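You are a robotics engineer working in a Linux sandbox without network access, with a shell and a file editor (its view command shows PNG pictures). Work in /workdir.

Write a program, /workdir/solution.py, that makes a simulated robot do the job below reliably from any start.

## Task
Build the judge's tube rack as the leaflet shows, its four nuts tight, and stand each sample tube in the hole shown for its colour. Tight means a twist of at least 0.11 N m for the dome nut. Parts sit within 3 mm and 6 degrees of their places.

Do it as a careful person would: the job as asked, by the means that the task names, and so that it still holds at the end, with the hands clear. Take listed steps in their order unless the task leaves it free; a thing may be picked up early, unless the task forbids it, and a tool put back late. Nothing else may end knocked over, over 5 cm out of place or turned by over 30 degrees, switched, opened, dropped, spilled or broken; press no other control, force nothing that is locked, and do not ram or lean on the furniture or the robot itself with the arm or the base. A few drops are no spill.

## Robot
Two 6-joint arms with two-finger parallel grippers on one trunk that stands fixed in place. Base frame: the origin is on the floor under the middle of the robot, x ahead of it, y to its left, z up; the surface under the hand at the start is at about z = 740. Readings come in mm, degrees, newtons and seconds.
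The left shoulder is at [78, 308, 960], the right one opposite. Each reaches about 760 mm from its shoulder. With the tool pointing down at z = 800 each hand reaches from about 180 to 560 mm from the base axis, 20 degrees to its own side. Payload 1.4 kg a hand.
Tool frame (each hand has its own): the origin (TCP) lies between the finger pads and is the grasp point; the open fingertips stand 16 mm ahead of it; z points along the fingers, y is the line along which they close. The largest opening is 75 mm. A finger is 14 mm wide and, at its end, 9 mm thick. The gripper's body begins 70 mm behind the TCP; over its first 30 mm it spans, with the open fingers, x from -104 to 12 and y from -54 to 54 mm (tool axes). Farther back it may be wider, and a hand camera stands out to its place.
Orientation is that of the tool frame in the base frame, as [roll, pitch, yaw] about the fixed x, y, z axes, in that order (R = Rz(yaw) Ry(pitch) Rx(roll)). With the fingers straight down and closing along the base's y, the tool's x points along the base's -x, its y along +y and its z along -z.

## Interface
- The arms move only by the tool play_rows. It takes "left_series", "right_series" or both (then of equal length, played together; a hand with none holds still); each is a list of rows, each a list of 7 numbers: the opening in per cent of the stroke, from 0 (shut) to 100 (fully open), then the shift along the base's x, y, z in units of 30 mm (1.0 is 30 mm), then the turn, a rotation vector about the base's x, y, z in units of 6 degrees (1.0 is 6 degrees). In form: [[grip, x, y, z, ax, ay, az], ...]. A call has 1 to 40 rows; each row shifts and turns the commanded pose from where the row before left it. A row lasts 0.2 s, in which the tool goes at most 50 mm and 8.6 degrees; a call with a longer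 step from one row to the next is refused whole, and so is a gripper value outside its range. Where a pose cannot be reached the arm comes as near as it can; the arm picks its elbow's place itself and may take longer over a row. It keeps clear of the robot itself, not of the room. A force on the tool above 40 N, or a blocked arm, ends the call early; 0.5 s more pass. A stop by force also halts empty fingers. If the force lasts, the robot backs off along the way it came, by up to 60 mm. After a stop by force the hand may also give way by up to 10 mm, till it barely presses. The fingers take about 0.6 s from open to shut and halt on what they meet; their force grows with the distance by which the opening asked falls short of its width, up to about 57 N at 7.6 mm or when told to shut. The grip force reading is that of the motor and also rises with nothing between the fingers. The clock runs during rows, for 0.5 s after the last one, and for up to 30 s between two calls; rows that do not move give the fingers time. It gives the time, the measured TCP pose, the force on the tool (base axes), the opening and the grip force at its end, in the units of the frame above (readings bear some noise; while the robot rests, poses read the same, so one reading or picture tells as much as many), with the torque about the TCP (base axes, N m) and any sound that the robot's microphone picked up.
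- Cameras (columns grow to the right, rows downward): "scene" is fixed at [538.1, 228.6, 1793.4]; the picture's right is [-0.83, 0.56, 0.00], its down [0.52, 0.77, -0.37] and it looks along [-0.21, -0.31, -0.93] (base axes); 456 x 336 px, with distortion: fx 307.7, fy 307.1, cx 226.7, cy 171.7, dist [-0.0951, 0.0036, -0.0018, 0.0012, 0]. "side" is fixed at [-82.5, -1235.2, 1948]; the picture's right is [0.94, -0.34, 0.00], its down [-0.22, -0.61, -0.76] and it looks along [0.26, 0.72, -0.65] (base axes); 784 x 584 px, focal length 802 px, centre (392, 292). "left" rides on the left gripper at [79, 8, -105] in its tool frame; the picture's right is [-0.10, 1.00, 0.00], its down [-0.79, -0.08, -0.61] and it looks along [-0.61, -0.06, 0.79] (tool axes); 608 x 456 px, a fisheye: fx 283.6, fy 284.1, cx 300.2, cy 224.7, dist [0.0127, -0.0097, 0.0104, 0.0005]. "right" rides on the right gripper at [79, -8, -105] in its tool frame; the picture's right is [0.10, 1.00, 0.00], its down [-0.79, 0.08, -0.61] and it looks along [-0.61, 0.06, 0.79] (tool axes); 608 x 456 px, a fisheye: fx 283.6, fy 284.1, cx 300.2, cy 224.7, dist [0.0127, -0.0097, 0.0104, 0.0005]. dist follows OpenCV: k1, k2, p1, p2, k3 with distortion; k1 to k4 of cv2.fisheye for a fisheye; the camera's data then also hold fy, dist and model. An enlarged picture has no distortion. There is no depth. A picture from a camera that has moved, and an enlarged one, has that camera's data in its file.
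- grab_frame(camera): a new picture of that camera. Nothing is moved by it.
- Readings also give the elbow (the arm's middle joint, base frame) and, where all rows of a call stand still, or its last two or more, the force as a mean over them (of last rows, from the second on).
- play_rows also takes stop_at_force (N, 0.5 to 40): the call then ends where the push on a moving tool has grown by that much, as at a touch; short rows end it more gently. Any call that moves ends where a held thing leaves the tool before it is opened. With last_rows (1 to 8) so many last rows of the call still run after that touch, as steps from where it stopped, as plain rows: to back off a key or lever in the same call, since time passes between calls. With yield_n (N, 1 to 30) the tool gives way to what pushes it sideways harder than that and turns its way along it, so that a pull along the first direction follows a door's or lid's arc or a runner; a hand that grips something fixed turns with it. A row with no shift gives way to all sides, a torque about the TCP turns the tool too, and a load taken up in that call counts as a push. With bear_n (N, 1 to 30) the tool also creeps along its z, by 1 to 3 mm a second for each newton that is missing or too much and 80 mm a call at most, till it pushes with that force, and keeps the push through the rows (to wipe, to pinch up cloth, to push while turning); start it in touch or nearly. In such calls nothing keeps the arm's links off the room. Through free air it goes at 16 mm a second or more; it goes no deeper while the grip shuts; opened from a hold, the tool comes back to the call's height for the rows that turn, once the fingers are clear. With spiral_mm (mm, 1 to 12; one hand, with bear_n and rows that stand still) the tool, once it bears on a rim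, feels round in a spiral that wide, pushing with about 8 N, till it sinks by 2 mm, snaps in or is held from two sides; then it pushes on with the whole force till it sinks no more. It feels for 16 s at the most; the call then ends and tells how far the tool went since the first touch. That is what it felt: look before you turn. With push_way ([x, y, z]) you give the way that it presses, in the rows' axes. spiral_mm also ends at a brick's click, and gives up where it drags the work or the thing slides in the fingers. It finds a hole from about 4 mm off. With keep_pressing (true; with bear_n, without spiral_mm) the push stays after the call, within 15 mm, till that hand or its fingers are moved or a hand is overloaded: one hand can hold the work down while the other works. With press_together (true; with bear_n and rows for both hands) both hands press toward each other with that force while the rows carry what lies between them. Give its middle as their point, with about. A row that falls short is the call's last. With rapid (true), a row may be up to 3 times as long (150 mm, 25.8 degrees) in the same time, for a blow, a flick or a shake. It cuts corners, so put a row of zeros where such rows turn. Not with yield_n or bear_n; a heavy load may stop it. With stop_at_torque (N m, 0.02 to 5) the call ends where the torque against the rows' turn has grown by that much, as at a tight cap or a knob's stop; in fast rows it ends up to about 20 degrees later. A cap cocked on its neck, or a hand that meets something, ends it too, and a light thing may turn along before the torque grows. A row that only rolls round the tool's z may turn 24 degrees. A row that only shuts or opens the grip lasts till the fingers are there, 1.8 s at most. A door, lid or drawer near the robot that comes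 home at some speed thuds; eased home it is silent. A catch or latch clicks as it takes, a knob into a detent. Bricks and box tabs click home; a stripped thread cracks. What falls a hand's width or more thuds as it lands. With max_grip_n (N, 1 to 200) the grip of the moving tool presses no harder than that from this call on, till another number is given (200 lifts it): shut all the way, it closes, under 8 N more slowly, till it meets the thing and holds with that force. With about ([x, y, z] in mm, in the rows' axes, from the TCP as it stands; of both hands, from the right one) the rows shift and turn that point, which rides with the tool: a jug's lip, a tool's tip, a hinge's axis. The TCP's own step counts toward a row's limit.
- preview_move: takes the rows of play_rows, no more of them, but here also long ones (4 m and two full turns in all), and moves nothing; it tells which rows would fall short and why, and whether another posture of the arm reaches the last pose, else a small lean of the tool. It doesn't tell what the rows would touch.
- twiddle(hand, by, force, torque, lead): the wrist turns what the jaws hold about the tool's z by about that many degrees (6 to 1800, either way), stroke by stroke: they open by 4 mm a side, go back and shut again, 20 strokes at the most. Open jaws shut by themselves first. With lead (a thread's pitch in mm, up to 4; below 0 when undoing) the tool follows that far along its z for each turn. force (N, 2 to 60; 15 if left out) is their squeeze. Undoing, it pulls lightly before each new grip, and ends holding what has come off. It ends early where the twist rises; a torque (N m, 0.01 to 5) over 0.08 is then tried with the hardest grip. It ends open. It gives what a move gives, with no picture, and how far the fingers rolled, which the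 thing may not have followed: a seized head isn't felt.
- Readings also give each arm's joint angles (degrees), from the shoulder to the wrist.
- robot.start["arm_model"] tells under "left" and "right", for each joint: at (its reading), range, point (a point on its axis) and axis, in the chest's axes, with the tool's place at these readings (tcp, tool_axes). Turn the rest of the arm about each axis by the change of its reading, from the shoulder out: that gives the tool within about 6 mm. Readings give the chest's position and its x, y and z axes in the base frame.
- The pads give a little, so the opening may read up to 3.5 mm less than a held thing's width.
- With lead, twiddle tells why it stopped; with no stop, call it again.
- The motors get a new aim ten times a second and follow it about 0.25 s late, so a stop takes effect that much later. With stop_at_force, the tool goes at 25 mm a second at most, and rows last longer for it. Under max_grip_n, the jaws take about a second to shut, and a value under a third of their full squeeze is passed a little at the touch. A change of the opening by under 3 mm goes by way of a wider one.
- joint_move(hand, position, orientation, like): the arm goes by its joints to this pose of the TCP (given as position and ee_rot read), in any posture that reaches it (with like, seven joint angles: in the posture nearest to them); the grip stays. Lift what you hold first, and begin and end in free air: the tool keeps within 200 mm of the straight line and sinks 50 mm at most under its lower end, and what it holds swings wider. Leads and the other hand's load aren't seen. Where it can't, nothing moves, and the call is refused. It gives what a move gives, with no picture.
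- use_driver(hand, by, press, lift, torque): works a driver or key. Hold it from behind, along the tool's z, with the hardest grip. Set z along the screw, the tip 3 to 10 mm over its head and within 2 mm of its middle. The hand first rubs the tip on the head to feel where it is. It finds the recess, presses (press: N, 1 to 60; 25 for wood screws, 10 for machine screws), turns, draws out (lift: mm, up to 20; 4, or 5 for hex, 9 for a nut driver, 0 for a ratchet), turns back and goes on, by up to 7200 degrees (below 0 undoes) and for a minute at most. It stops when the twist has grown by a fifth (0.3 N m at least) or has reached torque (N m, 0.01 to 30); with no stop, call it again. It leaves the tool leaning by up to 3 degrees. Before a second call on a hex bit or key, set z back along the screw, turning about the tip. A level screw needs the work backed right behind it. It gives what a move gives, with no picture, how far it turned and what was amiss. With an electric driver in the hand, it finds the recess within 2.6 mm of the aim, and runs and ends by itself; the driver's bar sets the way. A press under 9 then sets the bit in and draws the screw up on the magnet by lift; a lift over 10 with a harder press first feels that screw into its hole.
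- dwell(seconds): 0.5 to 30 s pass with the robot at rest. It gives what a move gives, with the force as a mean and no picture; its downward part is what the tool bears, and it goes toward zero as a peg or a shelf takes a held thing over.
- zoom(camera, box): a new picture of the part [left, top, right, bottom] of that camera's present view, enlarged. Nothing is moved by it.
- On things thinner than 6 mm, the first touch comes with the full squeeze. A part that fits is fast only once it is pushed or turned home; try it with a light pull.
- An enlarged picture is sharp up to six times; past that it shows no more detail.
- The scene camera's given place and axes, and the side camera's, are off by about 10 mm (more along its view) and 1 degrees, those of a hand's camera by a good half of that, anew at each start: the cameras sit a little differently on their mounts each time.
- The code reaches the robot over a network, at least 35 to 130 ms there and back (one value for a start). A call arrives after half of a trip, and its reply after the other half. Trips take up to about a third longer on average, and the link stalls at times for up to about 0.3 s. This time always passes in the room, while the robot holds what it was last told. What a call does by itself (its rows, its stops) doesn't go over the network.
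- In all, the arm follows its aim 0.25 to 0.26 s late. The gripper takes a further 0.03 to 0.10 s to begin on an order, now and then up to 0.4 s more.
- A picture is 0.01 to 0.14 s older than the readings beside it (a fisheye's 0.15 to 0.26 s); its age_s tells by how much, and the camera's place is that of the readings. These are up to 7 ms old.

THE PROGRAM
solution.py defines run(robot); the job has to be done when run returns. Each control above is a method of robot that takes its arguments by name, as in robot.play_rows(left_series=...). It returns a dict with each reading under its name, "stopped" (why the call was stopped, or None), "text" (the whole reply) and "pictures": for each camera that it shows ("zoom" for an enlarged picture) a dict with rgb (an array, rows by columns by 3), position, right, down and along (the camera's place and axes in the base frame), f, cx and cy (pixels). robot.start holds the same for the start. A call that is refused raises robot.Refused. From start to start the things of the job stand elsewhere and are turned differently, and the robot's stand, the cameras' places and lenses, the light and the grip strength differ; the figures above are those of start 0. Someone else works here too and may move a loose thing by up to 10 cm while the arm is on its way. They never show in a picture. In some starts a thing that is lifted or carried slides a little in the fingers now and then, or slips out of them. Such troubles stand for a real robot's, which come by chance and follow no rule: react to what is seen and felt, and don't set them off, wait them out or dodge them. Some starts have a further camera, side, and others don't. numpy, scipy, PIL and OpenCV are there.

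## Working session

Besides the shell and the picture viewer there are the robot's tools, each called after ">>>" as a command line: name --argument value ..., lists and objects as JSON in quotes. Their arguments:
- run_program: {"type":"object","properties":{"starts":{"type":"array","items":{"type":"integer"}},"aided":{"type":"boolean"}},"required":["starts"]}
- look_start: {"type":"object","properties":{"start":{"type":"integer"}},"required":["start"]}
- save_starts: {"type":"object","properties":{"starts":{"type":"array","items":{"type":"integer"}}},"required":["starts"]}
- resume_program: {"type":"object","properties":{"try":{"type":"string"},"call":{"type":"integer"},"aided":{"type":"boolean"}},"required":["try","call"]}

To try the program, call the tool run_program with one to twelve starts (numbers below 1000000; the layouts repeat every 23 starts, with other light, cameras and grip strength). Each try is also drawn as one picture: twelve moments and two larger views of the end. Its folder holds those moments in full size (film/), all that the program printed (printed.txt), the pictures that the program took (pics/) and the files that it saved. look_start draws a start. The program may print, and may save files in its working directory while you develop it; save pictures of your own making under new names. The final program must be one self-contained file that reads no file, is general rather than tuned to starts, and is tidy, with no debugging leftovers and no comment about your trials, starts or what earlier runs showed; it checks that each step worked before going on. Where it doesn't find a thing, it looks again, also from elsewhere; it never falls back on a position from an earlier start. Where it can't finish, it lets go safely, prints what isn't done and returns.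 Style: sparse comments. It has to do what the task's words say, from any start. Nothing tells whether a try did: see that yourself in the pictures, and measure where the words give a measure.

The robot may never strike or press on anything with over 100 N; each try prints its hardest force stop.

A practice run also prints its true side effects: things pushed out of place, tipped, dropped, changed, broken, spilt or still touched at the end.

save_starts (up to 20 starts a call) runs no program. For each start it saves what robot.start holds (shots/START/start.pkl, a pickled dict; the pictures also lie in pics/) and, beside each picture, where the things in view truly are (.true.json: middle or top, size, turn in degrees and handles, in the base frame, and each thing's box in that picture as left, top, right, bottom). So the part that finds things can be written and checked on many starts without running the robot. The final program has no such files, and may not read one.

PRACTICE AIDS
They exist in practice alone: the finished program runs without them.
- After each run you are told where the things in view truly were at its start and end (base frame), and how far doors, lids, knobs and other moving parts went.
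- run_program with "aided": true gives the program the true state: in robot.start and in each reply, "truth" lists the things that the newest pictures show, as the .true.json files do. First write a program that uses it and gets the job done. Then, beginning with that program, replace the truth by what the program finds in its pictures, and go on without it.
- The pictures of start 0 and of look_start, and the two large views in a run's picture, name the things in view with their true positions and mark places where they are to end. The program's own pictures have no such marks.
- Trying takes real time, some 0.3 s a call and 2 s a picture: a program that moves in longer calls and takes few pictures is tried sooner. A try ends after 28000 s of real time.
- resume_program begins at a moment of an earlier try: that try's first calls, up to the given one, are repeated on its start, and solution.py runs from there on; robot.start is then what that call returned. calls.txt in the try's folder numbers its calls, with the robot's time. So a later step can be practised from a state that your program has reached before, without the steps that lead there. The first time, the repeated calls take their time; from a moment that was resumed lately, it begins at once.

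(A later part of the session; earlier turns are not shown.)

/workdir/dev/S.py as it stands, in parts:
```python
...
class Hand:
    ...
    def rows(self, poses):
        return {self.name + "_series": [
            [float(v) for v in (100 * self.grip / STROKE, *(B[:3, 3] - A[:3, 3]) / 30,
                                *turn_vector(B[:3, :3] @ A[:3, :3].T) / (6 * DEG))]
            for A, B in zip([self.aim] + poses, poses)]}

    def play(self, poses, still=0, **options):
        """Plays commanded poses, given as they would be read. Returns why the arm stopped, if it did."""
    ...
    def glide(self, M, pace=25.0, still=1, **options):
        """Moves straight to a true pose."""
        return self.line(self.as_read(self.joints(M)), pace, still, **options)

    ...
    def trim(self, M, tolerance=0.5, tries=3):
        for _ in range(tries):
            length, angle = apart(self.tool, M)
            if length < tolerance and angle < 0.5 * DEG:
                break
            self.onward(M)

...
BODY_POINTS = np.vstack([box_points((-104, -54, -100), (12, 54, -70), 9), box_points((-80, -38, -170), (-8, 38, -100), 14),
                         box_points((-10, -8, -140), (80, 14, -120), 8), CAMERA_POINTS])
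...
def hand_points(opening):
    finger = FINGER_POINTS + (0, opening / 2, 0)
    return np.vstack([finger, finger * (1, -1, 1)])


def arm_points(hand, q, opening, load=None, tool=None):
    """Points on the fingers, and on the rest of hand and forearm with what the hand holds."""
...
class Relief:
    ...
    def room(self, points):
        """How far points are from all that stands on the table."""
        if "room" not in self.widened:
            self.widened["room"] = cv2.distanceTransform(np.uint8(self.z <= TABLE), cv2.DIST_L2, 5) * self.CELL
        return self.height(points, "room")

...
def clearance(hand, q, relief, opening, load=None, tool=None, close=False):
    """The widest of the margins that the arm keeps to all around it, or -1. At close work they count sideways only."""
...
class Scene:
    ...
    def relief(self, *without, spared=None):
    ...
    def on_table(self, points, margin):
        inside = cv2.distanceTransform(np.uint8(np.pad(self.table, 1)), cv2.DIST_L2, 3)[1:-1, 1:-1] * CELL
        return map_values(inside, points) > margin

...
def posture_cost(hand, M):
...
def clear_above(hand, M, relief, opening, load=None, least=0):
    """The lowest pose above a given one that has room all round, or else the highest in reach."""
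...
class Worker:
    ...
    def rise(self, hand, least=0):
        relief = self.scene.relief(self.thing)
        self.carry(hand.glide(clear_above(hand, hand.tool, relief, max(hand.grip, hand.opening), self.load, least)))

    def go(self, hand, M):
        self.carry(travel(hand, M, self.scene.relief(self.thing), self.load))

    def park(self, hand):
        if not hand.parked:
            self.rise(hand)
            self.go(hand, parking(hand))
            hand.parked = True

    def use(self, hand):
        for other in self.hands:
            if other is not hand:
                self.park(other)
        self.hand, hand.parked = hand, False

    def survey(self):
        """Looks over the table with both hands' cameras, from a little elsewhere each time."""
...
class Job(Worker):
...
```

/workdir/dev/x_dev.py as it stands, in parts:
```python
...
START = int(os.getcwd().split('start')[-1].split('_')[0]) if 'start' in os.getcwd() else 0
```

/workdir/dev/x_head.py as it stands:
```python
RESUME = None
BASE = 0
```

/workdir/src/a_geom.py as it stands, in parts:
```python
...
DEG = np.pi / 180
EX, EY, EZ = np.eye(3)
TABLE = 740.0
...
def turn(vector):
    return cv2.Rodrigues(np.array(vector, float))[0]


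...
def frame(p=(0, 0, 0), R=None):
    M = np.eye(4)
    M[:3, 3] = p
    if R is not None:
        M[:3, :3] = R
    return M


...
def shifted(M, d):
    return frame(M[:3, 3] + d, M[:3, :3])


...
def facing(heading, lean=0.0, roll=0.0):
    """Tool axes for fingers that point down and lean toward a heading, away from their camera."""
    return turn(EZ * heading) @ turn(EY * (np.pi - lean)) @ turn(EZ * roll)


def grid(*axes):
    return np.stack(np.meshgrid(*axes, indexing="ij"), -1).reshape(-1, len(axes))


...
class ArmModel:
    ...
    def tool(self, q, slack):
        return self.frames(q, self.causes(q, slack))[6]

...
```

```bash
cd /workdir; cat src/i_work.py src/j_job.py
```

```text
# ---------------------------------------------------------------- looking round

VIEWS = {  # x, y, z, heading, lean, roll
    "left": [(340, 140, 950, 50, -15, 20), (270, 160, 960, -15, 25, -20), (250, -50, 925, 0, 25, -5),
             (470, -90, 955, 0, 35, -30), (530, 50, 930, 10, 30, 15), (460, 80, 985, -60, 25, 0),
             (500, 180, 945, -35, 50, 30), (550, 70, 940, -60, 40, 35), (390, 320, 965, -90, -20, 25),
             (530, 440, 955, -30, 20, 15), (490, 430, 925, -45, 40, 5), (330, 460, 965, -65, 5, 15),
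             (320, 460, 960, -35, 25, 30), (230, 460, 945, -20, 40, -5)],
    "right": [(470, -330, 935, 65, 35, 25), (360, -470, 950, 30, 50, -15), (440, -470, 930, 65, 15, -5),
              (470, -310, 930, 85, -20, -30), (420, -190, 940, 90, 25, -20), (510, -260, 940, 75, 40, -5),
              (510, -320, 1000, 55, 35, -35), (560, -140, 940, 65, 45, -30), (490, 40, 950, 25, 30, 30),
              (420, 40, 955, -10, 30, -35), (380, 30, 1020, 30, 25, 10), (360, 10, 935, 55, 45, 15),
              (260, 30, 945, -5, 30, -25), (270, -110, 935, 0, 30, 15)]}


class Lost(Trouble):
    """A thing is not where it was thought to be."""


def parking(hand):
    return frame((270, 470 * hand.side, 990), facing(hand.side * 30 * DEG))


def look_round(hand, offset):
    pictures = []
    for view in VIEWS[hand.name]:
        with contextlib.suppress(Trouble):
            hand.swing([hand.joints(frame(view[:3] + offset, facing(*np.array(view[3:]) * DEG)))], still=3)
            pictures.append(hand.look())
    hand.swing([hand.joints(parking(hand))])
    return pictures


def locate_resting(picture, pose, outline, reach):
    """Fits the outline of a thing that rests on level ground."""
    ground = frame(pose[:3, 3])
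    score, moved = locate(picture, [ground], moved_outline(outline, inv(ground) @ pose), reach, (4, 4, 0.5, 0.1, 0.1, 15), ground)
    return score, moved @ inv(ground) @ pose


def examine_part(hand, part, scene):
    """Looks closely at a small part, to tell what it is and how it rests."""
    picture = mask_hand(hand.zoom(part.middle, 38))
    grounds = {scene.ground(point) for point in corners(frame(part.middle), 9, 9)}
    found = []
    for lying in (part.lying, not part.lying):
        for z in grounds:
            place = picture.at_height(picture.project(np.r_[part.middle[:2], scene.ground(part.middle)]), z)
            for kind, (_, pose) in guesses([picture], place, 8.75, lying).items():
                score, pose = locate_resting(picture, pose, OUTLINES[kind], 1)
                found.append((score + 0.06 * (kind != "short") - 0.05 * lying, kind, pose))
        score, kind, pose = max(found, key=lambda option: option[0])
        if score > 0.72:
            break
    if score < 0.55:
        raise Lost("a small part is not where it was")
    part.kind, part.pose, part.examined = kind, pose, True


def examine_slab(hand, slab, load=None):
    """Measures anew where the rack or a loose plate is."""
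    picture = mask_hand(hand.look())
    if load is not None:
        picture.hide(apply(picture.tool, load))
    resting = flat((*slab.place[:2], BASE_TOP if slab.kind == "base" else slab.place[2]), yaw_of(slab.pose))
    deeper = unit(slab.place - picture.pose[:3, 3])
    near = [(4, [shifted(resting, deeper * depth)]) for depth in (0, -4, 4, -9, 9)]
    far = [(20, [shifted(resting @ flat((0, 0, 0), (a + b) * DEG), deeper * depth) for b in (-4, 0, 4)])
           for a in (0, -12, 12) for depth in (0, -12, 12)]
    best = (0, None)
    for trials, enough in ((near, 0.68), (far, 0.33)):
        best = max([best] + [locate(picture, poses, slab.outline, reach, (3 * reach, 3 * reach, 3, 0.7, 0.7, reach), resting)
                             for reach, poses in trials], key=lambda found: found[0])
        if best[0] > enough:
            slab.pose = best[1]
            return
    raise Lost(f"the {slab.kind} is not where it was")


def examine_tube(hand, tube):
    picture = mask_hand(hand.zoom(apply(tube.pose, EZ * 105), 30))
    score, tube.pose = locate_resting(tube.channel(picture), tube.pose, tube.outline, 8)
    if score < 0.35:
        raise Lost("a tube is not where it was")


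def examine_held(picture, thing, held):
    """Measures how a thing sits in the fingers. Returns its pose in the tool's axes."""
    pose, view = picture.tool @ held, thing.channel(picture)
    if thing.kind == "plate":
        score, fitted = locate(view, [pose], thing.outline, 2, (2, 2, 1.5, 2, 2, 1.5), pose)
    else:
        deeper = unit(pose[:3, 3] - picture.pose[:3, 3])
        score, fitted = max((locate(view, [shifted(pose, deeper * d)], thing.outline, 2, (1.5, 1.5, 1.5, 1.2, 1.2, 8))
                             for d in (0, -2, 2)), key=lambda found: found[0])
    return inv(picture.tool) @ fitted if score > 0.5 else held


def examine_tip(picture, tip, load):
    """By how much a rod's tip is off from where the rack's outline puts it."""
    picture = copy.copy(picture)
    picture.free = picture.free.copy()
    picture.hide(apply(picture.tool, load))
    score, fitted = locate(picture, [frame(tip)], tip_outline, 2.5, (2, 2, 0.7, 0.1, 0.1, 0.1), frame(tip))
    return (fitted[:3, 3] - tip) * (score > 0.5)


def examine_seat(hand, rack, part):
    """Whether a part is seen in its place on the rack, and the pose that it has there."""
    pose = rack.pose @ part.pose
    if part.kind == "plate":
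        score, fitted = locate(mask_hand(hand.look()), [pose], OUTLINES["slab"], 2, (2, 2, 4, 3, 3, 1), pose)
        return score > 0.35 and abs(apply(inv(pose) @ fitted, RODS)[:, 2]).max() < 4, fitted
    picture = mask_hand(hand.zoom(apply(pose, EZ * (105 if part.kind == "tube" else SIZES[part.kind][0] / 2)), 30))
    if part.kind == "nut":
        trials = [pose @ flat(EZ * z, a * DEG) for a in range(0, 60, 10) for z in (0.5, 2.5, 4.5)]
        score, fitted = locate(picture, trials, part.outline, 1.5, (1, 1, 1.5, 2, 2, 10))
    else:
        score, fitted = locate(part.channel(picture), [pose], part.outline, 5 if part.kind == "tube" else 2, (2, 2, 1, 1, 1, 1), pose)
    return score > 0.45, fitted


# ---------------------------------------------------------------- picking and placing

def clear_above(hand, M, relief, opening, load=None, least=0):
    """The lowest pose above a given one that has room all round, or else the highest in reach."""
    found = M
    for height in range(10, 260, 10):
        cost, q = posture_cost(hand, shifted(M, EZ * height))
        if cost == np.inf:
            break
        found = shifted(M, EZ * height)
        if height >= least and clearance(hand, q, relief, opening, load, found) == MARGINS[0]:
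            break
    return found


def short_of(hand, M):
    return hand.tool[2, 3] - M[2, 3]


PECKS = [[(0, 0), (1.5, 0), (-1.5, 0), (0, 3)], [(0, 0), (0, 1.5), (0, -1.5), (3, 0), (-3, 0)], [(0, 0), (2, 2), (-2, -2), (0, 0)]]


class Spanner:
    """A hand that stands over a nut of the rack to turn it, between a first and a last heading."""
    SIXTH, HEIGHT = 60 * DEG, 4

    def __init__(self, hand, rack, nut, first, last):
        self.hand, self.rack, self.nut, self.first, self.last = hand, rack, nut, first, last
        self.heading, self.lead, self.floor = first, np.zeros(3), None

    def pose(self, heading, height=HEIGHT):
        foot = apply(self.rack.pose, self.nut.place)
        return nut_grip(foot if self.floor is None else np.r_[foot[:2], self.floor], heading, height)

    def settle(self):
        """Lowers the open fingers round the nut, and feels for the plate with them. Returns how far off it is."""
        hand = self.hand
        hand.glide(self.pose(self.heading, 25))
        hand.trim(self.pose(self.heading, 25), 1.0, 2)
        hand.onward(self.pose(self.heading, -6), 8, 3)
        off = short_of(hand, self.pose(self.heading, 0))
        self.floor = apply(self.rack.pose, self.nut.place)[2] + np.clip(off + 0.7, -3, 5)
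        hand.glide(self.pose(self.heading), 10)
        return off

    def arc(self, opening, end, pace, push=0, **options):
        """Sets the fingers and swings to a heading, with the command pushed down beyond the nut."""
        hand = self.hand
        hand.grip = opening
        shares = eased(int(abs(end - self.heading) / (pace * DEG)) + 1)
        poses = [shifted(hand.as_read(hand.joints(self.pose(a))), self.lead - push * EZ)
                 for a in self.heading + (end - self.heading) * shares]
        stopped = hand.play([hand.aim] + poses, 1, rapid=pace > 8, **options)
        self.heading = end + wrap(yaw_of(hand.tool) - np.pi - end - 1.5) + 1.5 if stopped else end
        self.lead *= not stopped
        return stopped

    def shift(self, heading):
        """Takes a new grip on the flats that are next to a heading, inside the swing."""
        sixths = (heading - self.heading) / self.SIXTH
        return self.arc(NUT_GAP, self.heading + self.SIXTH * np.trunc(sixths + 0.02 * np.sign(sixths)), 18)

    def stroke(self):
        """Turns the nut on with a light grip. Returns why the arm stopped, if it did."""
        start, miss = self.heading, self.hand.tool[:3, 3] - self.pose(self.heading)[:3, 3]
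        push = 2 if 1.5 < self.nut.turns < 7.5 else 3.5
        stopped = self.arc(0, self.last, 8, push, max_grip_n=20, stop_at_torque=0.1)
        self.nut.turns += (start - self.heading) / (2 * np.pi)
        self.lead -= miss / 2 * (not stopped)
        return stopped

    def twist(self, count):
        twists = [self.hand.twist]
        while len(twists) < count:
            self.hand.play([], 1)
            twists.append(self.hand.twist)
        return np.mean(twists)

    def tighten(self, idle):
        """Turns the nut with the hardest grip, leaning on the rack so that it stays. Returns whether the nut got tight."""
        tight, first = False, self.heading
        self.hand.fingers(0, 200, 3)
        while not tight and self.heading - 3 * DEG > max(self.last, first - 30 * DEG):
            if self.arc(0, self.heading - 3 * DEG, 6, 7):
                raise Trouble("the arm was stopped")
            tight = self.twist(1) - idle > 0.17 and self.twist(4) - idle > 0.2
        self.arc(0, self.heading + 1.5 * DEG, 6)
        return tight


class Worker:
    def __init__(self, robot):
        self.hands = [Hand(robot, name) for name in ("left", "right")]
        self.scene, self.calibration = Scene(), Calibration(self.hands)
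        self.surveys = 0
        self.hand = self.thing = self.held = self.gripped = self.rough = None

    @property
    def load(self):
        """Points on the held thing in the tool's axes. The heavy base is given room to sag."""
        if self.thing is None:
            return None
        return apply(self.held, box_points((-82, -50, -35), (82, 37, 0), 12) if self.thing.kind == "base" else self.thing.body)

    def carry(self, stopped=None):
        """Checks that a move ran to its end, and that what the hand held is still in it."""
        if self.thing and self.hand.opening < max(self.gripped - 4, self.gripped / 3):
            kind, self.thing = self.thing.kind, None
            raise Lost(f"a {kind} slipped out of the fingers")
        if stopped:
            raise Trouble("the arm was stopped")

    def rise(self, hand, least=0):
        relief = self.scene.relief(self.thing)
        self.carry(hand.glide(clear_above(hand, hand.tool, relief, max(hand.grip, hand.opening), self.load, least)))

    def go(self, hand, M):
        self.carry(travel(hand, M, self.scene.relief(self.thing), self.load))

    def park(self, hand):
        if not hand.parked:
            self.rise(hand)
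            self.go(hand, parking(hand))
            hand.parked = True

    def use(self, hand):
        for other in self.hands:
            if other is not hand:
                self.park(other)
        self.hand, hand.parked = hand, False

    def survey(self):
        """Looks over the table with both hands' cameras, from a little elsewhere each time."""
        for hand in self.hands:
            if self.scene.rack:
                self.park(hand)
            hand.grip, hand.parked = STROKE, True
            hand.swing([hand.joints(parking(hand))])
        offset = turn(EZ * 2.4 * self.surveys) @ np.array([22, 0, 12]) * (self.surveys > 0)
        pictures = [picture for hand in self.hands for picture in look_round(hand, offset)]
        self.surveys += 1
        self.take_in(pictures)

    def take_in(self, pictures):
        if self.scene.rack:
            self.scene.take_in_slabs([mask_hand(picture) for picture in pictures])
        else:
            self.calibration.begin(pictures)
            self.calibration.refine(pictures, self.scene.take_in_slabs(pictures), 10)
        if self.scene.rack:
            self.scene.take_in_rest(pictures)

    def view(self, point):
        hand, M = plan_view(self.scene, self.hands, point)
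        self.use(hand)
        hand.grip = 50
        self.go(hand, M)
        hand.play([], 1)
        return hand

    def examine(self, hand, thing):
        if thing.kind in ("base", "plate"):
            examine_slab(hand, thing)
        elif thing.kind == "tube":
            examine_tube(hand, thing)
        else:
            examine_part(hand, thing, self.scene)

    def pick(self, plan):
        """Picks a thing up. Returns False if a closer look calls for another plan."""
        thing, hand, hold = plan.thing, plan.hand, plan.hold
        self.use(hand)
        hand.grip = plan.pick.opening
        over = clear_above(hand, plan.pick.pose @ hold.tool, self.scene.relief(), hand.grip, least=60)
        self.go(hand, over)
        hand.play([], 1)
        before = copy.copy(thing)
        self.examine(hand, thing)
        if (thing.kind, thing.lying) != (before.kind, before.lying) or norm(thing.middle - before.middle) > 12:
            return False
        near = [pose for pose in hold.poses(thing) if apart(pose, plan.pick.pose)[1] < 32 * DEG]
        stance = best_stance(hand, hold.tool, near, self.scene.relief(thing), [hand.grip])
        if stance.pose is None:
            return False
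        grasp = stance.pose @ hold.tool
        self.carry(hand.glide(shifted(grasp, over[:3, 3] - (plan.pick.pose @ hold.tool)[:3, 3]), still=0))
        self.carry(hand.glide(shifted(grasp, EZ * 22)))
        hand.trim(shifted(grasp, EZ * 22), 1.0)
        self.carry(hand.onward(grasp, still=2))
        hand.trim(grasp, 0.7, 2)
        if short_of(hand, grasp) > 3.5:
            raise Trouble("the fingers met something on their way down")
        self.held = inv(hand.tool) @ stance.pose
        if thing.kind in SIZES:
            self.held[1, 3] = inv(hold.tool)[1, 3]
        if abs(grasp[2, 1]) > 0.1:
            hand.onward(shifted(grasp, -3 * EZ))
        hand.fingers(0, hold.force)
        if not max(-3.8, -hold.width / 2) < hand.opening - hold.width < 3 + 2 * hold.rough:
            hand.fingers(stance.opening)
            thing.examined = False
            raise Trouble(f"the fingers missed the {thing.kind}")
        self.thing, self.gripped, self.rough = thing, hand.opening, hold.rough
        self.scene.loose = [other for other in self.scene.loose if other is not thing]
        self.rise(hand, 20)
        return True

    def let_go(self, opening):
        self.hand.fingers(opening)
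        thing, self.thing = self.thing, None
        return thing

    def stance(self, goal):
        return goal.stance(self.hand, inv(self.held), self.gripped + 1, self.rough and self.thing.lying)

    def hover(self, goal, height):
        """Brings the held thing over its goal, measuring both. Returns the stance there."""
        hand, rack, kind = self.hand, self.scene.rack, goal.kind
        stance = self.stance(goal)
        if stance.pose is None:
            raise Trouble(f"the {kind} cannot reach its place in this grip")
        spin = inv(goal.pose) @ stance.pose
        aim = shifted(stance.pose @ inv(self.held), EZ * height)
        if apart(hand.tool, aim)[0] > 25:
            self.go(hand, clear_above(hand, aim, self.scene.relief(self.thing), hand.opening, self.load))
        for _ in range(3 * (kind != "base")):
            aim = shifted(goal.pose @ spin @ inv(self.held), EZ * height)
            self.carry(hand.glide(aim, still=2))
            hand.trim(aim, 1.5, 1)
            self.carry(hand.play([], 1))
            if goal.on_rack:
                examine_slab(hand, rack, self.load)
            stance.pose = goal.pose @ spin
            if not self.rough:
                length = SIZES[kind][0] if kind in SIZES else 0
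                middle = apply(hand.tool @ self.held, EZ * (length - 7 if kind == "tube" else length / 2 - 8))
                picture = mask_hand(hand.zoom(middle, length / 2 + 18 if kind in SMALL else 25) if length else hand.look())
                self.held = examine_held(picture, self.thing, self.held)
                if goal.on_rack and kind in SMALL:
                    tip = apply(rack.pose, np.r_[goal.local[:2, 3], ROD_TIP])
                    stance.pose = shifted(stance.pose, examine_tip(picture, tip, self.load))
            length, angle = apart(hand.tool @ self.held, shifted(stance.pose, EZ * height))
            if length < 6 and angle < 4 * DEG:
                break
        return stance

    def put_down(self, goal):
        """Sets the held thing down on the table."""
        hand = self.hand
        stance = self.hover(goal, 15)
        end = shifted(stance.pose @ inv(self.held), EZ * (stance.drop - 0.5))
        self.carry(hand.glide(end, 10, 2) if goal.kind == "base" else hand.onward(end, 6, 2))
        thing = self.let_go(stance.opening)
        thing.pose = stance.pose
        if thing.kind != "base":
            self.scene.loose.append(thing)
        self.rise(hand, 50)
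        hand.play([], 1)
        self.examine(hand, thing)

    def seek(self, goal):
        """Pecks about the held thing's way in till it enters. Returns the stance over its seat."""
        hand, nut = self.hand, goal.kind == "nut"
        entry = {"plate": ROD_TIP + 4, "tube": 60}.get(goal.kind, ROD_TIP) - goal.local[2, 3]
        depth, entered, blocked = (6, -2.5, -np.inf) if nut else (9, -5.5, -np.inf)
        for offsets in PECKS:
            stance = self.hover(goal, entry + 14)
            centre = stance.pose
            for offset in offsets:
                stance.pose = centre @ frame((*offset, 0))
                mouth = shifted(stance.pose @ inv(self.held), EZ * entry)
                hand.trim(shifted(mouth, EZ * 3.5), 0.7)
                self.carry(hand.onward(shifted(mouth, -EZ * depth), 5, 3))
                height = short_of(hand, mouth)
                blocked = max(blocked, height)
                if height < entered or (nut and height < blocked - 2):
                    return stance
                self.carry(hand.glide(shifted(mouth, EZ * 4), 10))
        raise Trouble(f"the {goal.kind} does not go in")

    def thread_on(self, goal):
        """Lowers the held thing over a rod or into a hole of the rack, and lets go."""
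        hand, rack = self.hand, self.scene.rack
        stance = self.seek(goal)
        if goal.kind != "nut":
            self.carry(hand.onward(shifted(stance.pose @ inv(self.held), EZ * (stance.drop + 1)), 10, 2))
        part = Thing(goal.kind, goal.local)
        part.colour = self.let_go(stance.opening).colour
        rack.parts.append(part)
        self.rise(hand, 30)
        hand.play([], 1)
        if not examine_seat(hand, rack, part)[0]:
            self.confirm(part)

    def confirm(self, part):
        """Looks at a part of the rack from elsewhere, and strikes it off if it is not there."""
        rack = self.scene.rack
        top = SIZES[part.kind][0] if part.kind in SIZES else 0
        hand = self.view(apply(rack.pose, part.place + EZ * top))
        examine_slab(hand, rack)
        if not examine_seat(hand, rack, part)[0]:
            rack.parts.remove(part)
            raise Lost(f"a {part.kind} is not in its place")

    def screw_down(self, nut):
        """Turns a nut stroke by stroke till it seats, and tightens it."""
        rack = self.scene.rack
        hand, first, last = plan_strokes(self.scene, self.hands, nut)
        if hand is None:
            raise Trouble("no hand can turn a nut")
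        spanner = Spanner(hand, rack, nut, first, last)
        self.use(hand)
        hand.grip = NUT_GAP
        self.go(hand, clear_above(hand, spanner.pose(first), self.scene.relief(), NUT_GAP, least=30))
        hand.play([], 1)
        examine_slab(hand, rack)
        there, pose = examine_seat(hand, rack, nut)
        if not there:
            return self.confirm(nut)
        spanner.heading = first - (first - yaw_of(pose)) % spanner.SIXTH
        if spanner.settle() > 7:
            raise Trouble("the fingers met a nut on their way down")
        idle = []
        for count in range(1, 36):
            seated = spanner.stroke()
            if not 12 < hand.opening < 18:
                hand.fingers(NUT_GAP)
                return self.confirm(nut)
            idle += [hand.twist] * (not seated)
            self.carry(spanner.shift(first))
            if seated or count % 5 == 0:
                examine_slab(hand, rack)
            if seated and nut.turns > 4.5:
                nut.tight = spanner.tighten(np.median(idle + [0.03]))
                self.carry(spanner.shift(spanner.heading if nut.tight else first))
            if nut.tight:
                self.rise(hand, 30)
                hand.play([], 1)
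                examine_slab(hand, rack)
                return self.confirm(nut) if not examine_seat(hand, rack, nut)[0] else None
        raise Trouble("a nut does not seat")


# ---------------------------------------------------------------- the job

class Job(Worker):
    def __init__(self, robot):
        super().__init__(robot)
        self.stale, self.sited = True, False

    def wanted_pairs(self):
        """The loose things that could go onto the rack next, each with its seat."""
        kind, seats = self.scene.rack.open_seats()
        things = sorted((thing for thing in self.scene.loose if thing.kind == kind), key=lambda thing: thing.place[0])
        return [(thing, seat) for seat in seats for thing in things
                if kind != "tube" or thing.colour == self.scene.colours[norm(HOLES - seat, axis=1).argmin()]]

    def follow_lead(self):
        """Looks closely at a small part of doubtful kind, or at something that may be one."""
        scene = self.scene
        doubtful = [thing for thing in scene.loose if thing.kind in SMALL and not thing.examined]
        surplus = [thing for thing in doubtful if sum(other.kind == thing.kind for other in scene.loose) > scene.wanted(thing.kind)]
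        if scene.rack.open_seats()[0] not in SMALL or not doubtful + scene.leads:
            raise Lost(f"no {scene.rack.open_seats()[0]} is to be seen")
        thing = (sorted(surplus or doubtful, key=lambda thing: thing.score) + scene.leads)[0]
        scene.leads = [lead for lead in scene.leads if lead is not thing]
        try:
            examine_part(self.view(thing.middle), thing, scene)
        except Trouble:
            scene.loose = [other for other in scene.loose if other is not thing]
        else:
            if thing not in scene.loose:
                scene.loose.append(thing)

    def move(self, plan):
        picked = self.pick(plan)
        if picked:
            (self.thread_on if plan.goal.on_rack else self.put_down)(plan.goal)
        return picked

    def advance(self):
        """Does the next thing that is to be done. Returns False if nothing is left."""
        scene = self.scene
        if self.stale:
            self.survey()
            if not scene.rack or not scene.colours:
                raise Lost("the base or the leaflet is not to be seen")
            self.stale = False
        elif not self.sited:
            plan = plan_site(scene, self.hands)
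            self.sited = not plan.hand or self.move(plan)
        elif any(part.kind == "nut" and not part.tight for part in scene.rack.parts):
            self.screw_down(next(part for part in scene.rack.parts if part.kind == "nut" and not part.tight))
        elif not scene.rack.open_seats()[1]:
            return False
        elif not self.wanted_pairs():
            self.follow_lead()
        else:
            plan = plan_part(scene, self.hands, self.wanted_pairs())
            if not plan.hand:
                raise Lost(f"no {scene.rack.open_seats()[0]} can be reached")
            self.move(plan)
        return True

    def recover(self, trouble):
        """Frees the hand after a step that went wrong."""
        hand = self.hand
        self.stale = self.stale or isinstance(trouble, Lost)
        if hand and not hand.parked:
            hand.shunned.append((hand.q, 1.0))
            self.rise(hand, 20)
        if self.thing:
            for spot in free_spots(self.scene, self.hands, self.thing):
                goal = Goal(self.scene, self.thing, spot)
                if self.stance(goal).pose is not None:
                    return self.put_down(goal)

    def work(self):
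        setbacks, trouble, most = 0, None, 0
        while setbacks < 6:
            try:
                if trouble:
                    trouble, last = None, trouble
                    self.recover(last)
                elif not self.advance():
                    break
            except Trouble as error:
                trouble, setbacks = error, setbacks + 1
                print("Setback:", error)
            built = sum(1 + part.tight for part in self.scene.rack.parts) if self.scene.rack else 0
            if built > most:
                most, setbacks = built, 0
        for hand in self.hands:
            self.park(hand)
        print("Still to do:", self.scene.rack.open_seats()[0])


def run(robot):
    Job(robot).work()
```

```bash
cd /workdir; ls dev; cat dev/go.py dev/x_run.py dev/x_dev.py dev/t_lib.py dev/lg.sh dev/t_w.py dev/ed.py dev/build.py
```

```text
S.py
T.py
build.py
cal0.pkl
cal0.py
cal1.pkl
cal1.py
cal23.pkl
cal26.pkl
cal27.pkl
cal28.pkl
cal30.pkl
cal35.pkl
cal36.pkl
cal37.pkl
cal38.pkl
cal40.pkl
cal42.pkl
cal45.pkl
cal7.pkl
ed.py
fing0.py
fing1.py
geo0.py
geo1.py
geo2.py
go.py
hand0.py
hand1.py
kin0.py
lay.py
leaf23.png
leaf26.png
leaf27.png
leaf28.png
leaf30.png
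leaf35.png
leaf36.png
leaf37.png
leaf38.png
leaf40.png
leaf42.png
leaf45.png
lg.sh
lib0.py
m.png
m1.png
m13.png
m15.png
m2.png
m3.png
m9.png
mont.py
mos23.png
mos26.png
mos27.png
mos28.png
mos30.png
mos35.png
mos36.png
mos37.png
mos38.png
mos40.png
mos42.png
mos45.png
o1.txt
o2.txt
par.sh
rows23.pkl
rows26.pkl
rows27.pkl
rows28.pkl
rows30.pkl
rows36.pkl
scaled1.pkl
scaled13.pkl
scaled15.pkl
scaled2.pkl
scaled9.pkl
scene23.pkl
scene26.pkl
scene27.pkl
scene28.pkl
scene30.pkl
scene35.pkl
scene36.pkl
scene37.pkl
scene38.pkl
scene40.pkl
scene42.pkl
scene45.pkl
state1.pkl
state13.pkl
state15.pkl
state2.pkl
t_board.py
t_boot.py
t_cal.py
t_geo.py
t_lay.py
t_leaf.py
t_lib.py
t_mem.py
t_mos.py
t_parts.py
t_plan.py
t_rod.py
t_scene.py
t_small.py
t_tmp.py
t_tmp2.py
t_v.py
t_views.py
t_views2.py
t_w.py
tab.py
v.png
vis0.py
x_a.py
x_b.py
x_c.py
x_common.py
x_d.py
x_dev.py
x_e.py
x_f.py
x_g.py
x_h.py
x_head.py
x_i.py
x_j.py
x_k.py
x_l.py
x_m.py
x_n.py
x_o.py
x_parts.py
x_run.py
x_survey.py
"""go.py [survey | RUN STEP]: builds the logging solution; prints the call to resume from."""
import sys,os,re,subprocess
os.chdir('/workdir'); a=sys.argv[1:]; res=None
if a==['survey']: res='survey'
elif a:
    res=f'/workdir/runs/{a[0]}/c{a[1]}.pkl'; log=open(f'runs/{a[0]}/log.txt').read()
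    m=re.search(rf'STEP {a[1]} calls (\d+)',log)
    if m:
        base=re.search(r'BASE = (\d+)',open(f'runs/{a[0]}/solution.py').read()); call=int(base.group(1))+int(m.group(1))
    else: call=int(a[2])
    print('resume',a[0],'call',call)
open('dev/x_head.py','w').write(f'RESUME = {res!r}\nBASE = {call if len(a)>1 else 60 if a else 0}\n')
subprocess.run('python3 dev/build.py dev/x_head.py dev/x_common.py dev/x_dev.py dev/x_run.py',shell=True)
LIMIT, TROUBLES, SURVEYS, SHORT = 65, 10, 4, True
class _Robot:
    def __init__(s, r): s._r, s.start, s.Refused, s.n = r, r.start, r.Refused, 0; s.seen = {}
    def __getattr__(s, k):
        f = getattr(s._r, k)
        def call(**a):
            s.n += 1; r = f(**a)
            if 'time' in r: _now[0] = r['time']
            if k == 'play_rows':
                for l in r['text'].split('\n'):
                    if 'sound' in l or 'heard' in l or 'out of reach' in l: log('TEXT', l[:200])
            if r.get('truth') and 'pictures' in r and k != 'play_rows':
                pickle.dump((_now[0], r['truth']), open('truth.pkl', 'ab'))
            return r
        return call
def _lean(M): return np.degrees(np.arccos(-M[2, 2]))
_move, _advance, _recover, _take_in = Job.move, Job.advance, Job.recover, Job.take_in
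def _mv(self, p):
    log('PLAN', p.thing.kind, p.thing.colour or '', 'lying' * bool(p.thing.lying), p.thing.place.round(), p.hand.name, 'lean %.0f' % _lean(p.hold.tool), 'rough' * p.hold.rough, 'cost %.1f' % p.cost, '->', 'rack' * p.goal.on_rack, p.goal.local[:3, 3].round(), 'drop', p.end.drop)
    return _move(self, p)
_k = [0]
_t0 = time.time(); _troubles = [0]
class _Quit(BaseException): pass
def _limit(self):
    if time.time() - _t0 > LIMIT * 60 or _troubles[0] > TROUBLES or self.surveys > SURVEYS: raise _Quit()
def _adv(self):
    _k[0] += 1; checkpoint(self, 'c%d' % _k[0]); log('STEP', _k[0], 'calls', _robot[0].n, 'parts', len(self.scene.rack.parts) if self.scene.rack else None, 'wall %.0f' % (time.time() - _t0))
    _limit(self)
    return _advance(self)
def _rec(self, t):
    _troubles[0] += 1
    log('TROUBLE', type(t).__name__, t, '@', '>'.join(f.name for f in traceback.extract_tb(t.__traceback__) if f.name[0] != '_')); _limit(self); return _recover(self, t)
def _ti(self, pics):
    _take_in(self, pics); sc = self.scene
    log('SURVEY', [p.number for p in pics[:1] if hasattr(p, 'number')], sc.complete(), sc.rack and (sc.rack.place.round(), round(yaw_of(sc.rack.pose) / DEG)), sc.colours, ' '.join('%s%.0f(%.0f,%.0f)' % (t.kind[0], 100 * t.score, *t.place[:2]) for t in sc.loose), '|', ' '.join('%s%.0f(%.0f,%.0f)' % (t.kind[0], 100 * t.score, *t.place[:2]) for t in sc.leads))
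Job.move, Job.advance, Job.recover, Job.take_in = _mv, _adv, _rec, _ti
def run(robot):
    robot = _robot[0] = _Robot(robot)
    if RESUME == 'survey': job = from_survey(robot, Job, START); job.stale = False
    elif RESUME: job = restore(robot, RESUME); upgrade(job, robot)
    else: job = Job(robot)
    if SHORT and START % 2: STEPS[4] = ('nut', RODS[1:3] + EZ * 60)
    try: job.work()
    except _Quit: log('QUIT'); print('quit')
    except Exception: log('CRASH', traceback.format_exc()); print('crash')
    log('END calls', robot.n, 'cpu %.0f' % time.process_time(), 'wall %.0f' % (time.time() - _t0))
def upgrade(job, robot):
    job.__class__ = Job; fresh = Job(robot); fresh.stale = False; fresh.sited = True
    for o, f in [(job, fresh), (job.scene, fresh.scene)] + list(zip(job.hands, fresh.hands)) + [(t, Thing('short', np.eye(4))) for t in job.scene.loose + job.scene.leads + ([job.scene.rack] + job.scene.rack.parts if job.scene.rack else [])]:
        for k, v in f.__dict__.items(): o.__dict__.setdefault(k, v)
    if job.scene.table is None: job.scene.table = getattr(job.scene, 'area', None)
import sys, types, os, traceback
_mod = sys.modules.setdefault(__name__, types.ModuleType(__name__))
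_out = open('log.txt', 'a'); _n = [0]; _now = [0.0]
def log(*a):
    _flush()
    print('%5.0f' % _now[0], *a, file=_out, flush=True)
def _who(k=2):
    f = sys._getframe(k); names = []
    while f and len(names) < 2:
        if not f.f_code.co_name.startswith(('_', '<', 'locate')): names.append(f.f_code.co_name)
        f = f.f_back
    return '.'.join(names[::-1])
_locate = locate; _fits = []
def locate(picture, poses, outline, reach, spread, expected=None):
    score, pose = _locate(picture, poses, outline, reach, spread, expected)
    key = (_who(), getattr(picture, 'number', -1))
    if _fits and _fits[0][0] != key: _flush()
    _fits.append((key, score, pose, poses[0] if expected is None else expected, picture, outline))
    if len(_fits) == 1: _fits.append(None)
    best = max((f for f in _fits if f), key=lambda f: f[1])
    if best[2] is pose: _fits[1] = None; _drawn[0] = draw(picture, [(pose, outline)])
    return score, pose
_drawn = [None]
def _flush():
    if not _fits: return
    all_ = [f for f in _fits if f]; key, score, pose, ref, picture, outline = max(all_, key=lambda f: f[1]); _fits.clear(); _n[0] += 1
    log(' fit%03d' % _n[0], key[0], 'pic%d' % key[1], '%.2f' % score, (unstep(inv(ref) @ pose) / (1, 1, 1, DEG, DEG, DEG)).round(1), ' '.join('%.0f' % (100 * f[1]) for f in all_[:16]) if len(all_) > 1 else '')
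    os.makedirs('fits', exist_ok=True); cv2.imwrite('fits/%03d.jpg' % _n[0], _drawn[0])
_picture = Hand.picture
def _pic(self, data):
    p = _picture(self, data); os.makedirs('shots', exist_ok=True); p.number = len(os.listdir('shots'))
    pickle.dump(slim(p) | dict(rgb=cv2.imencode('.png', p.rgb)[1]), open('shots/%d.pkl' % p.number, 'wb')); return p
Hand.picture = _pic
_read = Hand.read
def _rd(self, reply):
    _read(self, reply); _now[0] = reply['time']
    if hasattr(self, 'aim'):
        log('  ', self.name[0], _who(3), self.tool[:3, 3].round(1), 'lag', (self.reading[:3, 3] - getattr(self, '_goal', self.aim)[:3, 3]).round(1), 'F', self.force.round(0), 'M', *reply[self.name + '_moment'], 'yaw %.0f' % (yaw_of(self.tool) / DEG), 'op', self.opening, (reply['stopped'] or '')[:70])
Hand.read = _rd
_rows = Hand.rows
def _rw(self, poses):
    self._goal = poses[-1]; return _rows(self, poses)
Hand.rows = _rw
class _P(pickle.Pickler):
    def persistent_id(self, o):
        if o is _robot[0]: return 'robot'
        if isinstance(o, type) and o.__module__ == __name__: return 'class ' + o.__name__
class _U(pickle.Unpickler):
    def persistent_load(self, k): return _robot[0] if k == 'robot' else globals()[k[6:]]
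_robot = [None]
def checkpoint(job, name):
    job.calibration.sightings = []
    for h in job.hands:
        h.reply = {k: v for k, v in h.reply.items() if k != 'pictures'}
        if h.lens is not None: h.lens.rgb = h.lens.free = None; h.lens.cache = {}
    _P(open(f'{name}.pkl', 'wb')).dump(job); log('CHECKPOINT', name, 'time', _now[0], 'cpu %.0f' % time.process_time())
def restore(robot, path):
    _robot[0] = robot; return _U(open(path, 'rb')).load()
def from_survey(robot, cls, n):
    _robot[0] = robot; job = cls(robot); hands, _ = load_state(f'/workdir/runs/019_start{n}/state.pkl', robot)
    for h, g in zip(job.hands, hands): h.__dict__.update({k: v for k, v in g.__dict__.items() if k in ('slack', 'grip', 'reading', 'q', 'aim', 'opening')}); h.parked = True
    pics = [fat(d, job.hands) for d in pickle.load(open(f'/workdir/runs/019_start{n}/log.pkl', 'rb'))]
    for h in job.hands: h.lens = copy.copy(next(p for p in pics if p.hand is h))
    job.surveys = 1; job.take_in(pics); return job
START = int(os.getcwd().split('start')[-1].split('_')[0]) if 'start' in os.getcwd() else 0
import sys; sys.path.insert(0,'/workdir/dev')
exec(open('/workdir/dev/S.py').read()); exec(open('/workdir/dev/x_common.py').read())
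from mont import mont
def shot(run,n):
    d=pickle.load(open(f'/workdir/runs/{run}/shots/{n}.pkl','rb')); d['rgb']=cv2.imdecode(d['rgb'],1); return fat(d)
class U(pickle.Unpickler):
    def persistent_load(s,k): return None if k=='robot' else globals()[k[6:]]
def job_at(run,k): return U(open(f'/workdir/runs/{run}/c{k}.pkl','rb')).load()
def show(ims,cols,scale=1): mont(ims,cols,'/workdir/dev/v.png',scale)
# lg.sh RUN START [from to] [pattern]: events of a log
awk -v a=${3:-0} -v b=${4:-99999} '$1>=a && $1<=b' /workdir/runs/$1_start$2/log.txt | grep -E "${5:-PLAN|TROUBLE|SURVEY|TEXT|CRASH|Error}" | sed -E 's/ +/ /g; s/\[ /[/g; s/\. / /g; s/\.\]/]/g; s/-0 /0 /g' | cut -c1-${W:-150}
"""t_w.py RUN cols scale START:item ...   (number = shot, fNNN = fit)"""
import pickle,cv2,sys,numpy as np
from mont import mont
ims=[]
for a in sys.argv[4:]:
    s,ns=a.split(':'); run=f'{sys.argv[1]}_start{s}'
    for n in ns.split(','):
        im=cv2.imread(f'../runs/{run}/fits/{int(n[1:]):03d}.jpg') if n[0]=='f' else cv2.imdecode(pickle.load(open(f'../runs/{run}/shots/{n}.pkl','rb'))['rgb'],1)[:,:,::-1].copy()
        if im.shape[0]>456: im=cv2.copyMakeBorder(cv2.resize(im,(456,456),interpolation=cv2.INTER_AREA),0,0,0,152,0)
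        cv2.putText(im,s+':'+n,(5,25),0,.8,(0,255,255),2); ims.append(im)
mont(ims,int(sys.argv[2]),'/workdir/dev/v.png',float(sys.argv[3]))
def sub(path, old, new):
    path='/workdir/src/'+path; s=open(path).read(); assert s.count(old)==1, (path, old[:40], s.count(old)); open(path,'w').write(s.replace(old,new))
def cut(path, start, end, new):
    path='/workdir/src/'+path; s=open(path).read(); i=s.index(start); j=s.index(end,i) if end else len(s); open(path,'w').write(s[:i]+new+s[j:])
import glob,sys,os
os.chdir('/workdir')
s=''.join(open(f).read() for f in sorted(glob.glob('src/*.py')))
open('dev/S.py','w').write(s)
for t in sys.argv[1:]: s+='\n\n'+open(t).read()
open('solution.py','w').write(s)
```

```bash
cd /workdir; cat dev/x_common.py; sed -n 1,98p src/b_vision.py | head -0; sed -n 200,205p src/a_geom.py; sed -n 1,60p src/b_vision.py | head -100; ls runs | tail -15; df -h /workdir | tail -1
```

```text
import pickle, time
np.set_printoptions(precision=2, suppress=True, linewidth=160)
def truths(r, name):
    t = r['truth']; out = {}
    for v in (t.values() if isinstance(t, dict) else [t]):
        for o in (v['things'] if isinstance(v, dict) else v):
            if name in o['name']: out[tuple(o['centre'])] = o
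    return list(out.values())
def save_state(name, hands, **more):
    pickle.dump(dict(hands=[{k: v for k, v in h.__dict__.items() if k not in ('robot', 'model')} | {'scaled': h.model.scaled} for h in hands], **more), open(name, 'wb'))
def load_state(name, robot):
    d = pickle.load(open(name, 'rb')); hands = [Hand(robot, n) for n in ('left', 'right')]
    for h, s in zip(hands, d['hands']):
        s = dict(s); h.model.set(s.pop('scaled')); h.__dict__.update(s)
    return hands, d
def slim(p):
    return dict(rgb=p.rgb, focal=p.focal, centre=p.centre, lens=p.lens, pose=p.pose, q=p.q, causes=p.causes, hand=p.hand.name, opening=p.opening, tool=p.tool)
def fat(d, hands=None):
    data = dict(rgb=d['rgb'], f=d['focal'][0], fy=d['focal'][1], cx=d['centre'][0], cy=d['centre'][1], position=d['pose'][:3, 3], right=d['pose'][:3, 0], down=d['pose'][:3, 1], along=d['pose'][:3, 2])
    if d['lens'] is not None: data.update(model='fisheye', dist=d['lens'][:4][::-1])
    p = Picture(data); p.q, p.causes, p.opening, p.tool = d['q'], d['causes'], d['opening'], d['tool']
    if hands:
        p.hand = hands[d['hand'] == 'right']; p.tool = p.hand.model.frames(p.q, p.causes)[6]; p.pose = p.tool @ p.hand.model.mount
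    return p
def draw(p, items, scale=1):
    im = cv2.resize(p.rgb[:, :, ::-1], None, fx=scale, fy=scale, interpolation=cv2.INTER_CUBIC)
    for pose, outline in items:
        rows = seen_from(p, pose, outline)
        if not len(rows): continue
        uv, _ = lay_over(p, pose, rows)
        for u, ok in zip(uv, p.shows(uv)):
            cv2.circle(im, np.int32(np.clip((u + .5) * scale - .5, -999, 9999) * 16), 12, (0, 0, 255) if ok else (255, 200, 0), -1, cv2.LINE_AA, 4)
    return im
LOG = []
def note(tag, p):
    LOG.append(slim(p) | dict(tag=tag)); pickle.dump(LOG, open('log.pkl', 'wb')); return p
def say(tag, h):
    r = h.reply; n = h.name
    print(tag, 't%.0f' % r['time'], h.tool[:3, 3].round(1), 'F', h.force, 'M', r[n + '_moment'], 'op', h.opening, r[n + '_grip_force'], r['stopped'] or '')
def refit(h, pose, outline, tag='fit', spread=(8, 8, 3, .7, .7, 3), window=5):
    h.play([], 1); f = mask_hand(note(tag, h.look()))
    new, info = fit(f, pose, outline, spread, window)
    print(tag, unstep(inv(pose) @ new) / (1, 1, 1, DEG, DEG, DEG), np.round(support(f, new, outline), 2)); return new, f
def basic_relief(st):
    r = Relief()
    for k, M in st['marks']:
        r.block(apply(M, SLAB[:, :3]), M[2, 3])
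        if k == 'base':
            for c in RODS: r.post(apply(M, c), 3, 819)
    r.block(grid((270, 410), (-265, -100)), 860); r.block(grid((730, 1000), (-60, 390)), 1050)
    return r
        return None


def joint_room(q):
    """The least angle left to a joint's end or to the straightened elbow."""
    return min((q - LOWER).min(), (UPPER - q).min(), q[2] - STRAIGHT - 3 * DEG)


# ---------------------------------------------------------------- pictures

def sample(image, uv):
    points = uv.reshape(-1, uv.shape[-2], 2).astype(np.float32)
    values = [cv2.remap(image, points[i:i + 30000], None, cv2.INTER_LINEAR, borderMode=cv2.BORDER_REPLICATE)
              for i in range(0, len(points), 30000)]
    return np.concatenate(values).reshape(uv.shape[:-1] + image.shape[2:])


def camera_pose(data):
    U, _, V = np.linalg.svd(np.c_[data["right"], data["down"], data["along"]])
    return frame(data["position"], U @ V)


class Picture:
    def __init__(self, data):
        self.rgb = data["rgb"]
        self.size = np.array(self.rgb.shape[1::-1])
        self.focal = np.array([data["f"], data.get("fy", data["f"])])
        self.centre = np.array([data["cx"], data["cy"]])
        self.lens = np.r_[data["dist"][::-1], 1] if data.get("model") == "fisheye" else None
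        self.pose = camera_pose(data)
        self.cache = {}
        self.free = np.zeros(self.rgb.shape[:2], np.uint8)
        self.free[3:-3, 3:-3] = 1
        if self.lens is not None:
            self.free &= cv2.circle(np.zeros_like(self.free), np.int32(self.centre), 300, 1, -1)

    @property
    def grey(self):
        if "grey" not in self.cache:
            self.cache["grey"] = self.rgb.mean(2, dtype=np.float32)
        return self.cache["grey"]

    def pixels(self, P):
        """Pixels of points given in the camera's axes."""
        if self.lens is None:
            return P[..., :2] / np.maximum(P[..., 2:], 1) * self.focal + self.centre
        r = np.maximum(np.hypot(P[..., 0], P[..., 1]), 1e-9)
        angle = np.arctan2(r, P[..., 2])
        return P[..., :2] * (angle * np.polyval(self.lens, angle ** 2) / r)[..., None] * self.focal + self.centre

    def project(self, P):
        return self.pixels(apply(inv(self.pose), P))

    def rays(self, uv):
        x = (np.asarray(uv, float) - self.centre) / self.focal
        if self.lens is None:
            local = unit(np.concatenate([x, np.ones_like(x[..., :1])], -1))
        else:
            r = angle = np.maximum(norm(x, axis=-1, keepdims=True), 1e-9)
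            for _ in range(5):
                angle = r / np.polyval(self.lens, angle ** 2)
            local = np.concatenate([x * np.sin(angle) / r, np.cos(angle)], -1)
        return local @ self.pose[:3, :3].T

    def at_height(self, uv, z):
        rays = self.rays(uv)
029_start26
030_start26
031_start26
032_start46
032_start47
032_start48
032_start50
032_start51
032_start53
032_start55
032_start58
032_start59
032_start61
032_start63
032_start68
/dev/vda        252G  4.2G   77G   6% /
```

```bash
cd /workdir; sed -n 60,97p src/b_vision.py | head -0; sed -n '/def shows/,/^def edge/p' src/a_geom.py src/b_vision.py | head -60
cat > dev/x_p.py <<'EOF'
LISTS = {
 23: [(0,0,0),(-15,0,0),(-25,0,0),(-30,0,0),(-35,0,0),(-40,0,0),(-46,0,0),(-52,0,0),(0,0,0)],
 26: [(0,0,0),(20,0,0),(35,0,0),(42,0,0),(47,0,0),(51,0,0),(55,0,0),(59,0,0),(64,0,0),(70,0,0)],
 27: [(50,0,0),(58,20,0),(58,-20,0),(61.5,32,0),(61.5,-32,0),(66.5,45,0),(66.5,-45,0),(55,0,0),(0,0,0)],
 28: [(0,0,0),(0,0,10),(0,0,20),(0,0,30),(0,0,40),(0,0,-20),(-20,0,20),(35,0,20),(0,0,0)]}
def run(robot):
    job = Job(robot); job.survey(); sc = job.scene; relief = sc.relief(); out = []
    spots = grid(np.arange(300, 700, 25), np.arange(-450, 451, 25), (TABLE,))
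    spots = spots[(relief.room(spots) > 45) & sc.on_table(spots, 70)]
    for lean, roll, tilt in LISTS[START]:
        options = []
        for hand in job.hands:
            pts = np.vstack([hand_points(20), BODY_POINTS * (1, hand.side, 1)])
            for heading in range(0, 360, 30):
                R = facing(heading * DEG, lean * DEG, roll * DEG) @ turn(EX * tilt * DEG)
                low = -(pts @ R[2]).min()
                for s in spots:
                    M = frame(s + EZ * (low + 4), R); c, q = posture_cost(hand, M)
                    if c < 9 and posture_cost(hand, shifted(M, EZ * 60))[0] < 50 and posture_cost(hand, shifted(M, -EZ * 14))[0] < 50: options.append((c + .5 * hand.parked, hand, M, q, low))
        for c, hand, M, q, low in sorted(options, key=lambda o: o[0])[:400]:
            f, r = arm_points(hand, q, 20, None, M); P = np.vstack([f, r]); P = P[P[:, 2] < TABLE + 45]
            if clearance(hand, q, relief, 20, tool=M, close=True) == 14 and relief.room(P).min() > 14 and sc.on_table(P, 20).all(): break
        else:
            print('none', lean, roll, tilt); continue
        try:
            job.use(hand); hand.grip = 20
            job.go(hand, clear_above(hand, M, relief, 20, least=50))
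            top = shifted(M, EZ * 26); hand.glide(top, still=2); hand.trim(top, 0.7)
            a0 = hand.aim; t0 = hand.tool; f0 = hand.force; rows = []
            for k in range(1, 15):
                st = hand.play([shifted(a0, -EZ * 3.5 * k)], 1)
                want = shifted(t0, -EZ * 3.5 * k); d = hand.tool[:3, 3] - want[:3, 3]
                rows.append((k, hand.tool, want, hand.force - f0, hand.reply[hand.name + '_moment']))
                if st or (hand.force - f0)[2] > 22 or d[2] > 7: break
            out.append((lean, roll, tilt, hand.name, low, rows)); pickle.dump(out, open('touch.pkl', 'wb'))
            hand.aim = hand.reading; hand.glide(shifted(M, EZ * 40)); job.rise(hand, 20)
        except Trouble as e: print('trouble', lean, e)
    for h in job.hands: job.park(h)
EOF
echo "RESUME=None; BASE=0" > dev/x_head.py
python3 dev/build.py dev/x_head.py dev/x_common.py dev/x_dev.py dev/x_p.py
```

```text
    def shows(self, uv):
        u = np.clip(np.round(uv), 0, self.size - 1).astype(int)
        return self.free[u[..., 1], u[..., 0]] > 0

    def scale(self, point):
        """Pixels to the millimetre at a point."""
        d = point - self.pose[:3, 3]
        return self.focal[0] / (norm(d) if self.lens is not None else max(d @ self.pose[:3, 2], 1))

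    def hide(self, points):
        uv = np.clip(self.project(points), -5000, 5000)
        cv2.fillConvexPoly(self.free, cv2.convexHull(np.int32(np.round(uv))), 0)

    def in_colour(self):
        """The same picture, dark where it is colourful."""
        twin = copy.copy(self)
        red, green, blue = cv2.split(self.rgb)
        twin.cache = {"grey": 255 - np.float32(cv2.max(cv2.max(red, green), blue) - cv2.min(cv2.min(red, green), blue))}
        return twin

    def slopes(self, blur):
        """Directions of the brightness gradient, shortened where it is weak."""
        if self.cache.get("blur") != blur:
            soft = cv2.GaussianBlur(self.grey, (0, 0), blur)
            across, down = [cv2.Sobel(soft, cv2.CV_32F, i, 1 - i, scale=blur * 2.5 / 8) for i in (1, 0)]
            length = np.sqrt(across ** 2 + down ** 2 + 16)
            self.cache.update(blur=blur, slopes=np.int16(1000 * cv2.merge([across / length, down / length])))
        return self.cache["slopes"]


# ---------------------------------------------------------------- outlines
# An outline gives, for the camera's place in the thing's axes, one row for each point of a visible
# edge: the point, the edge's direction, the way outward, and +1 / -1 / 0 for brighter / darker /
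# either on that side.

def edge(points, along, outward, sign=0):
```

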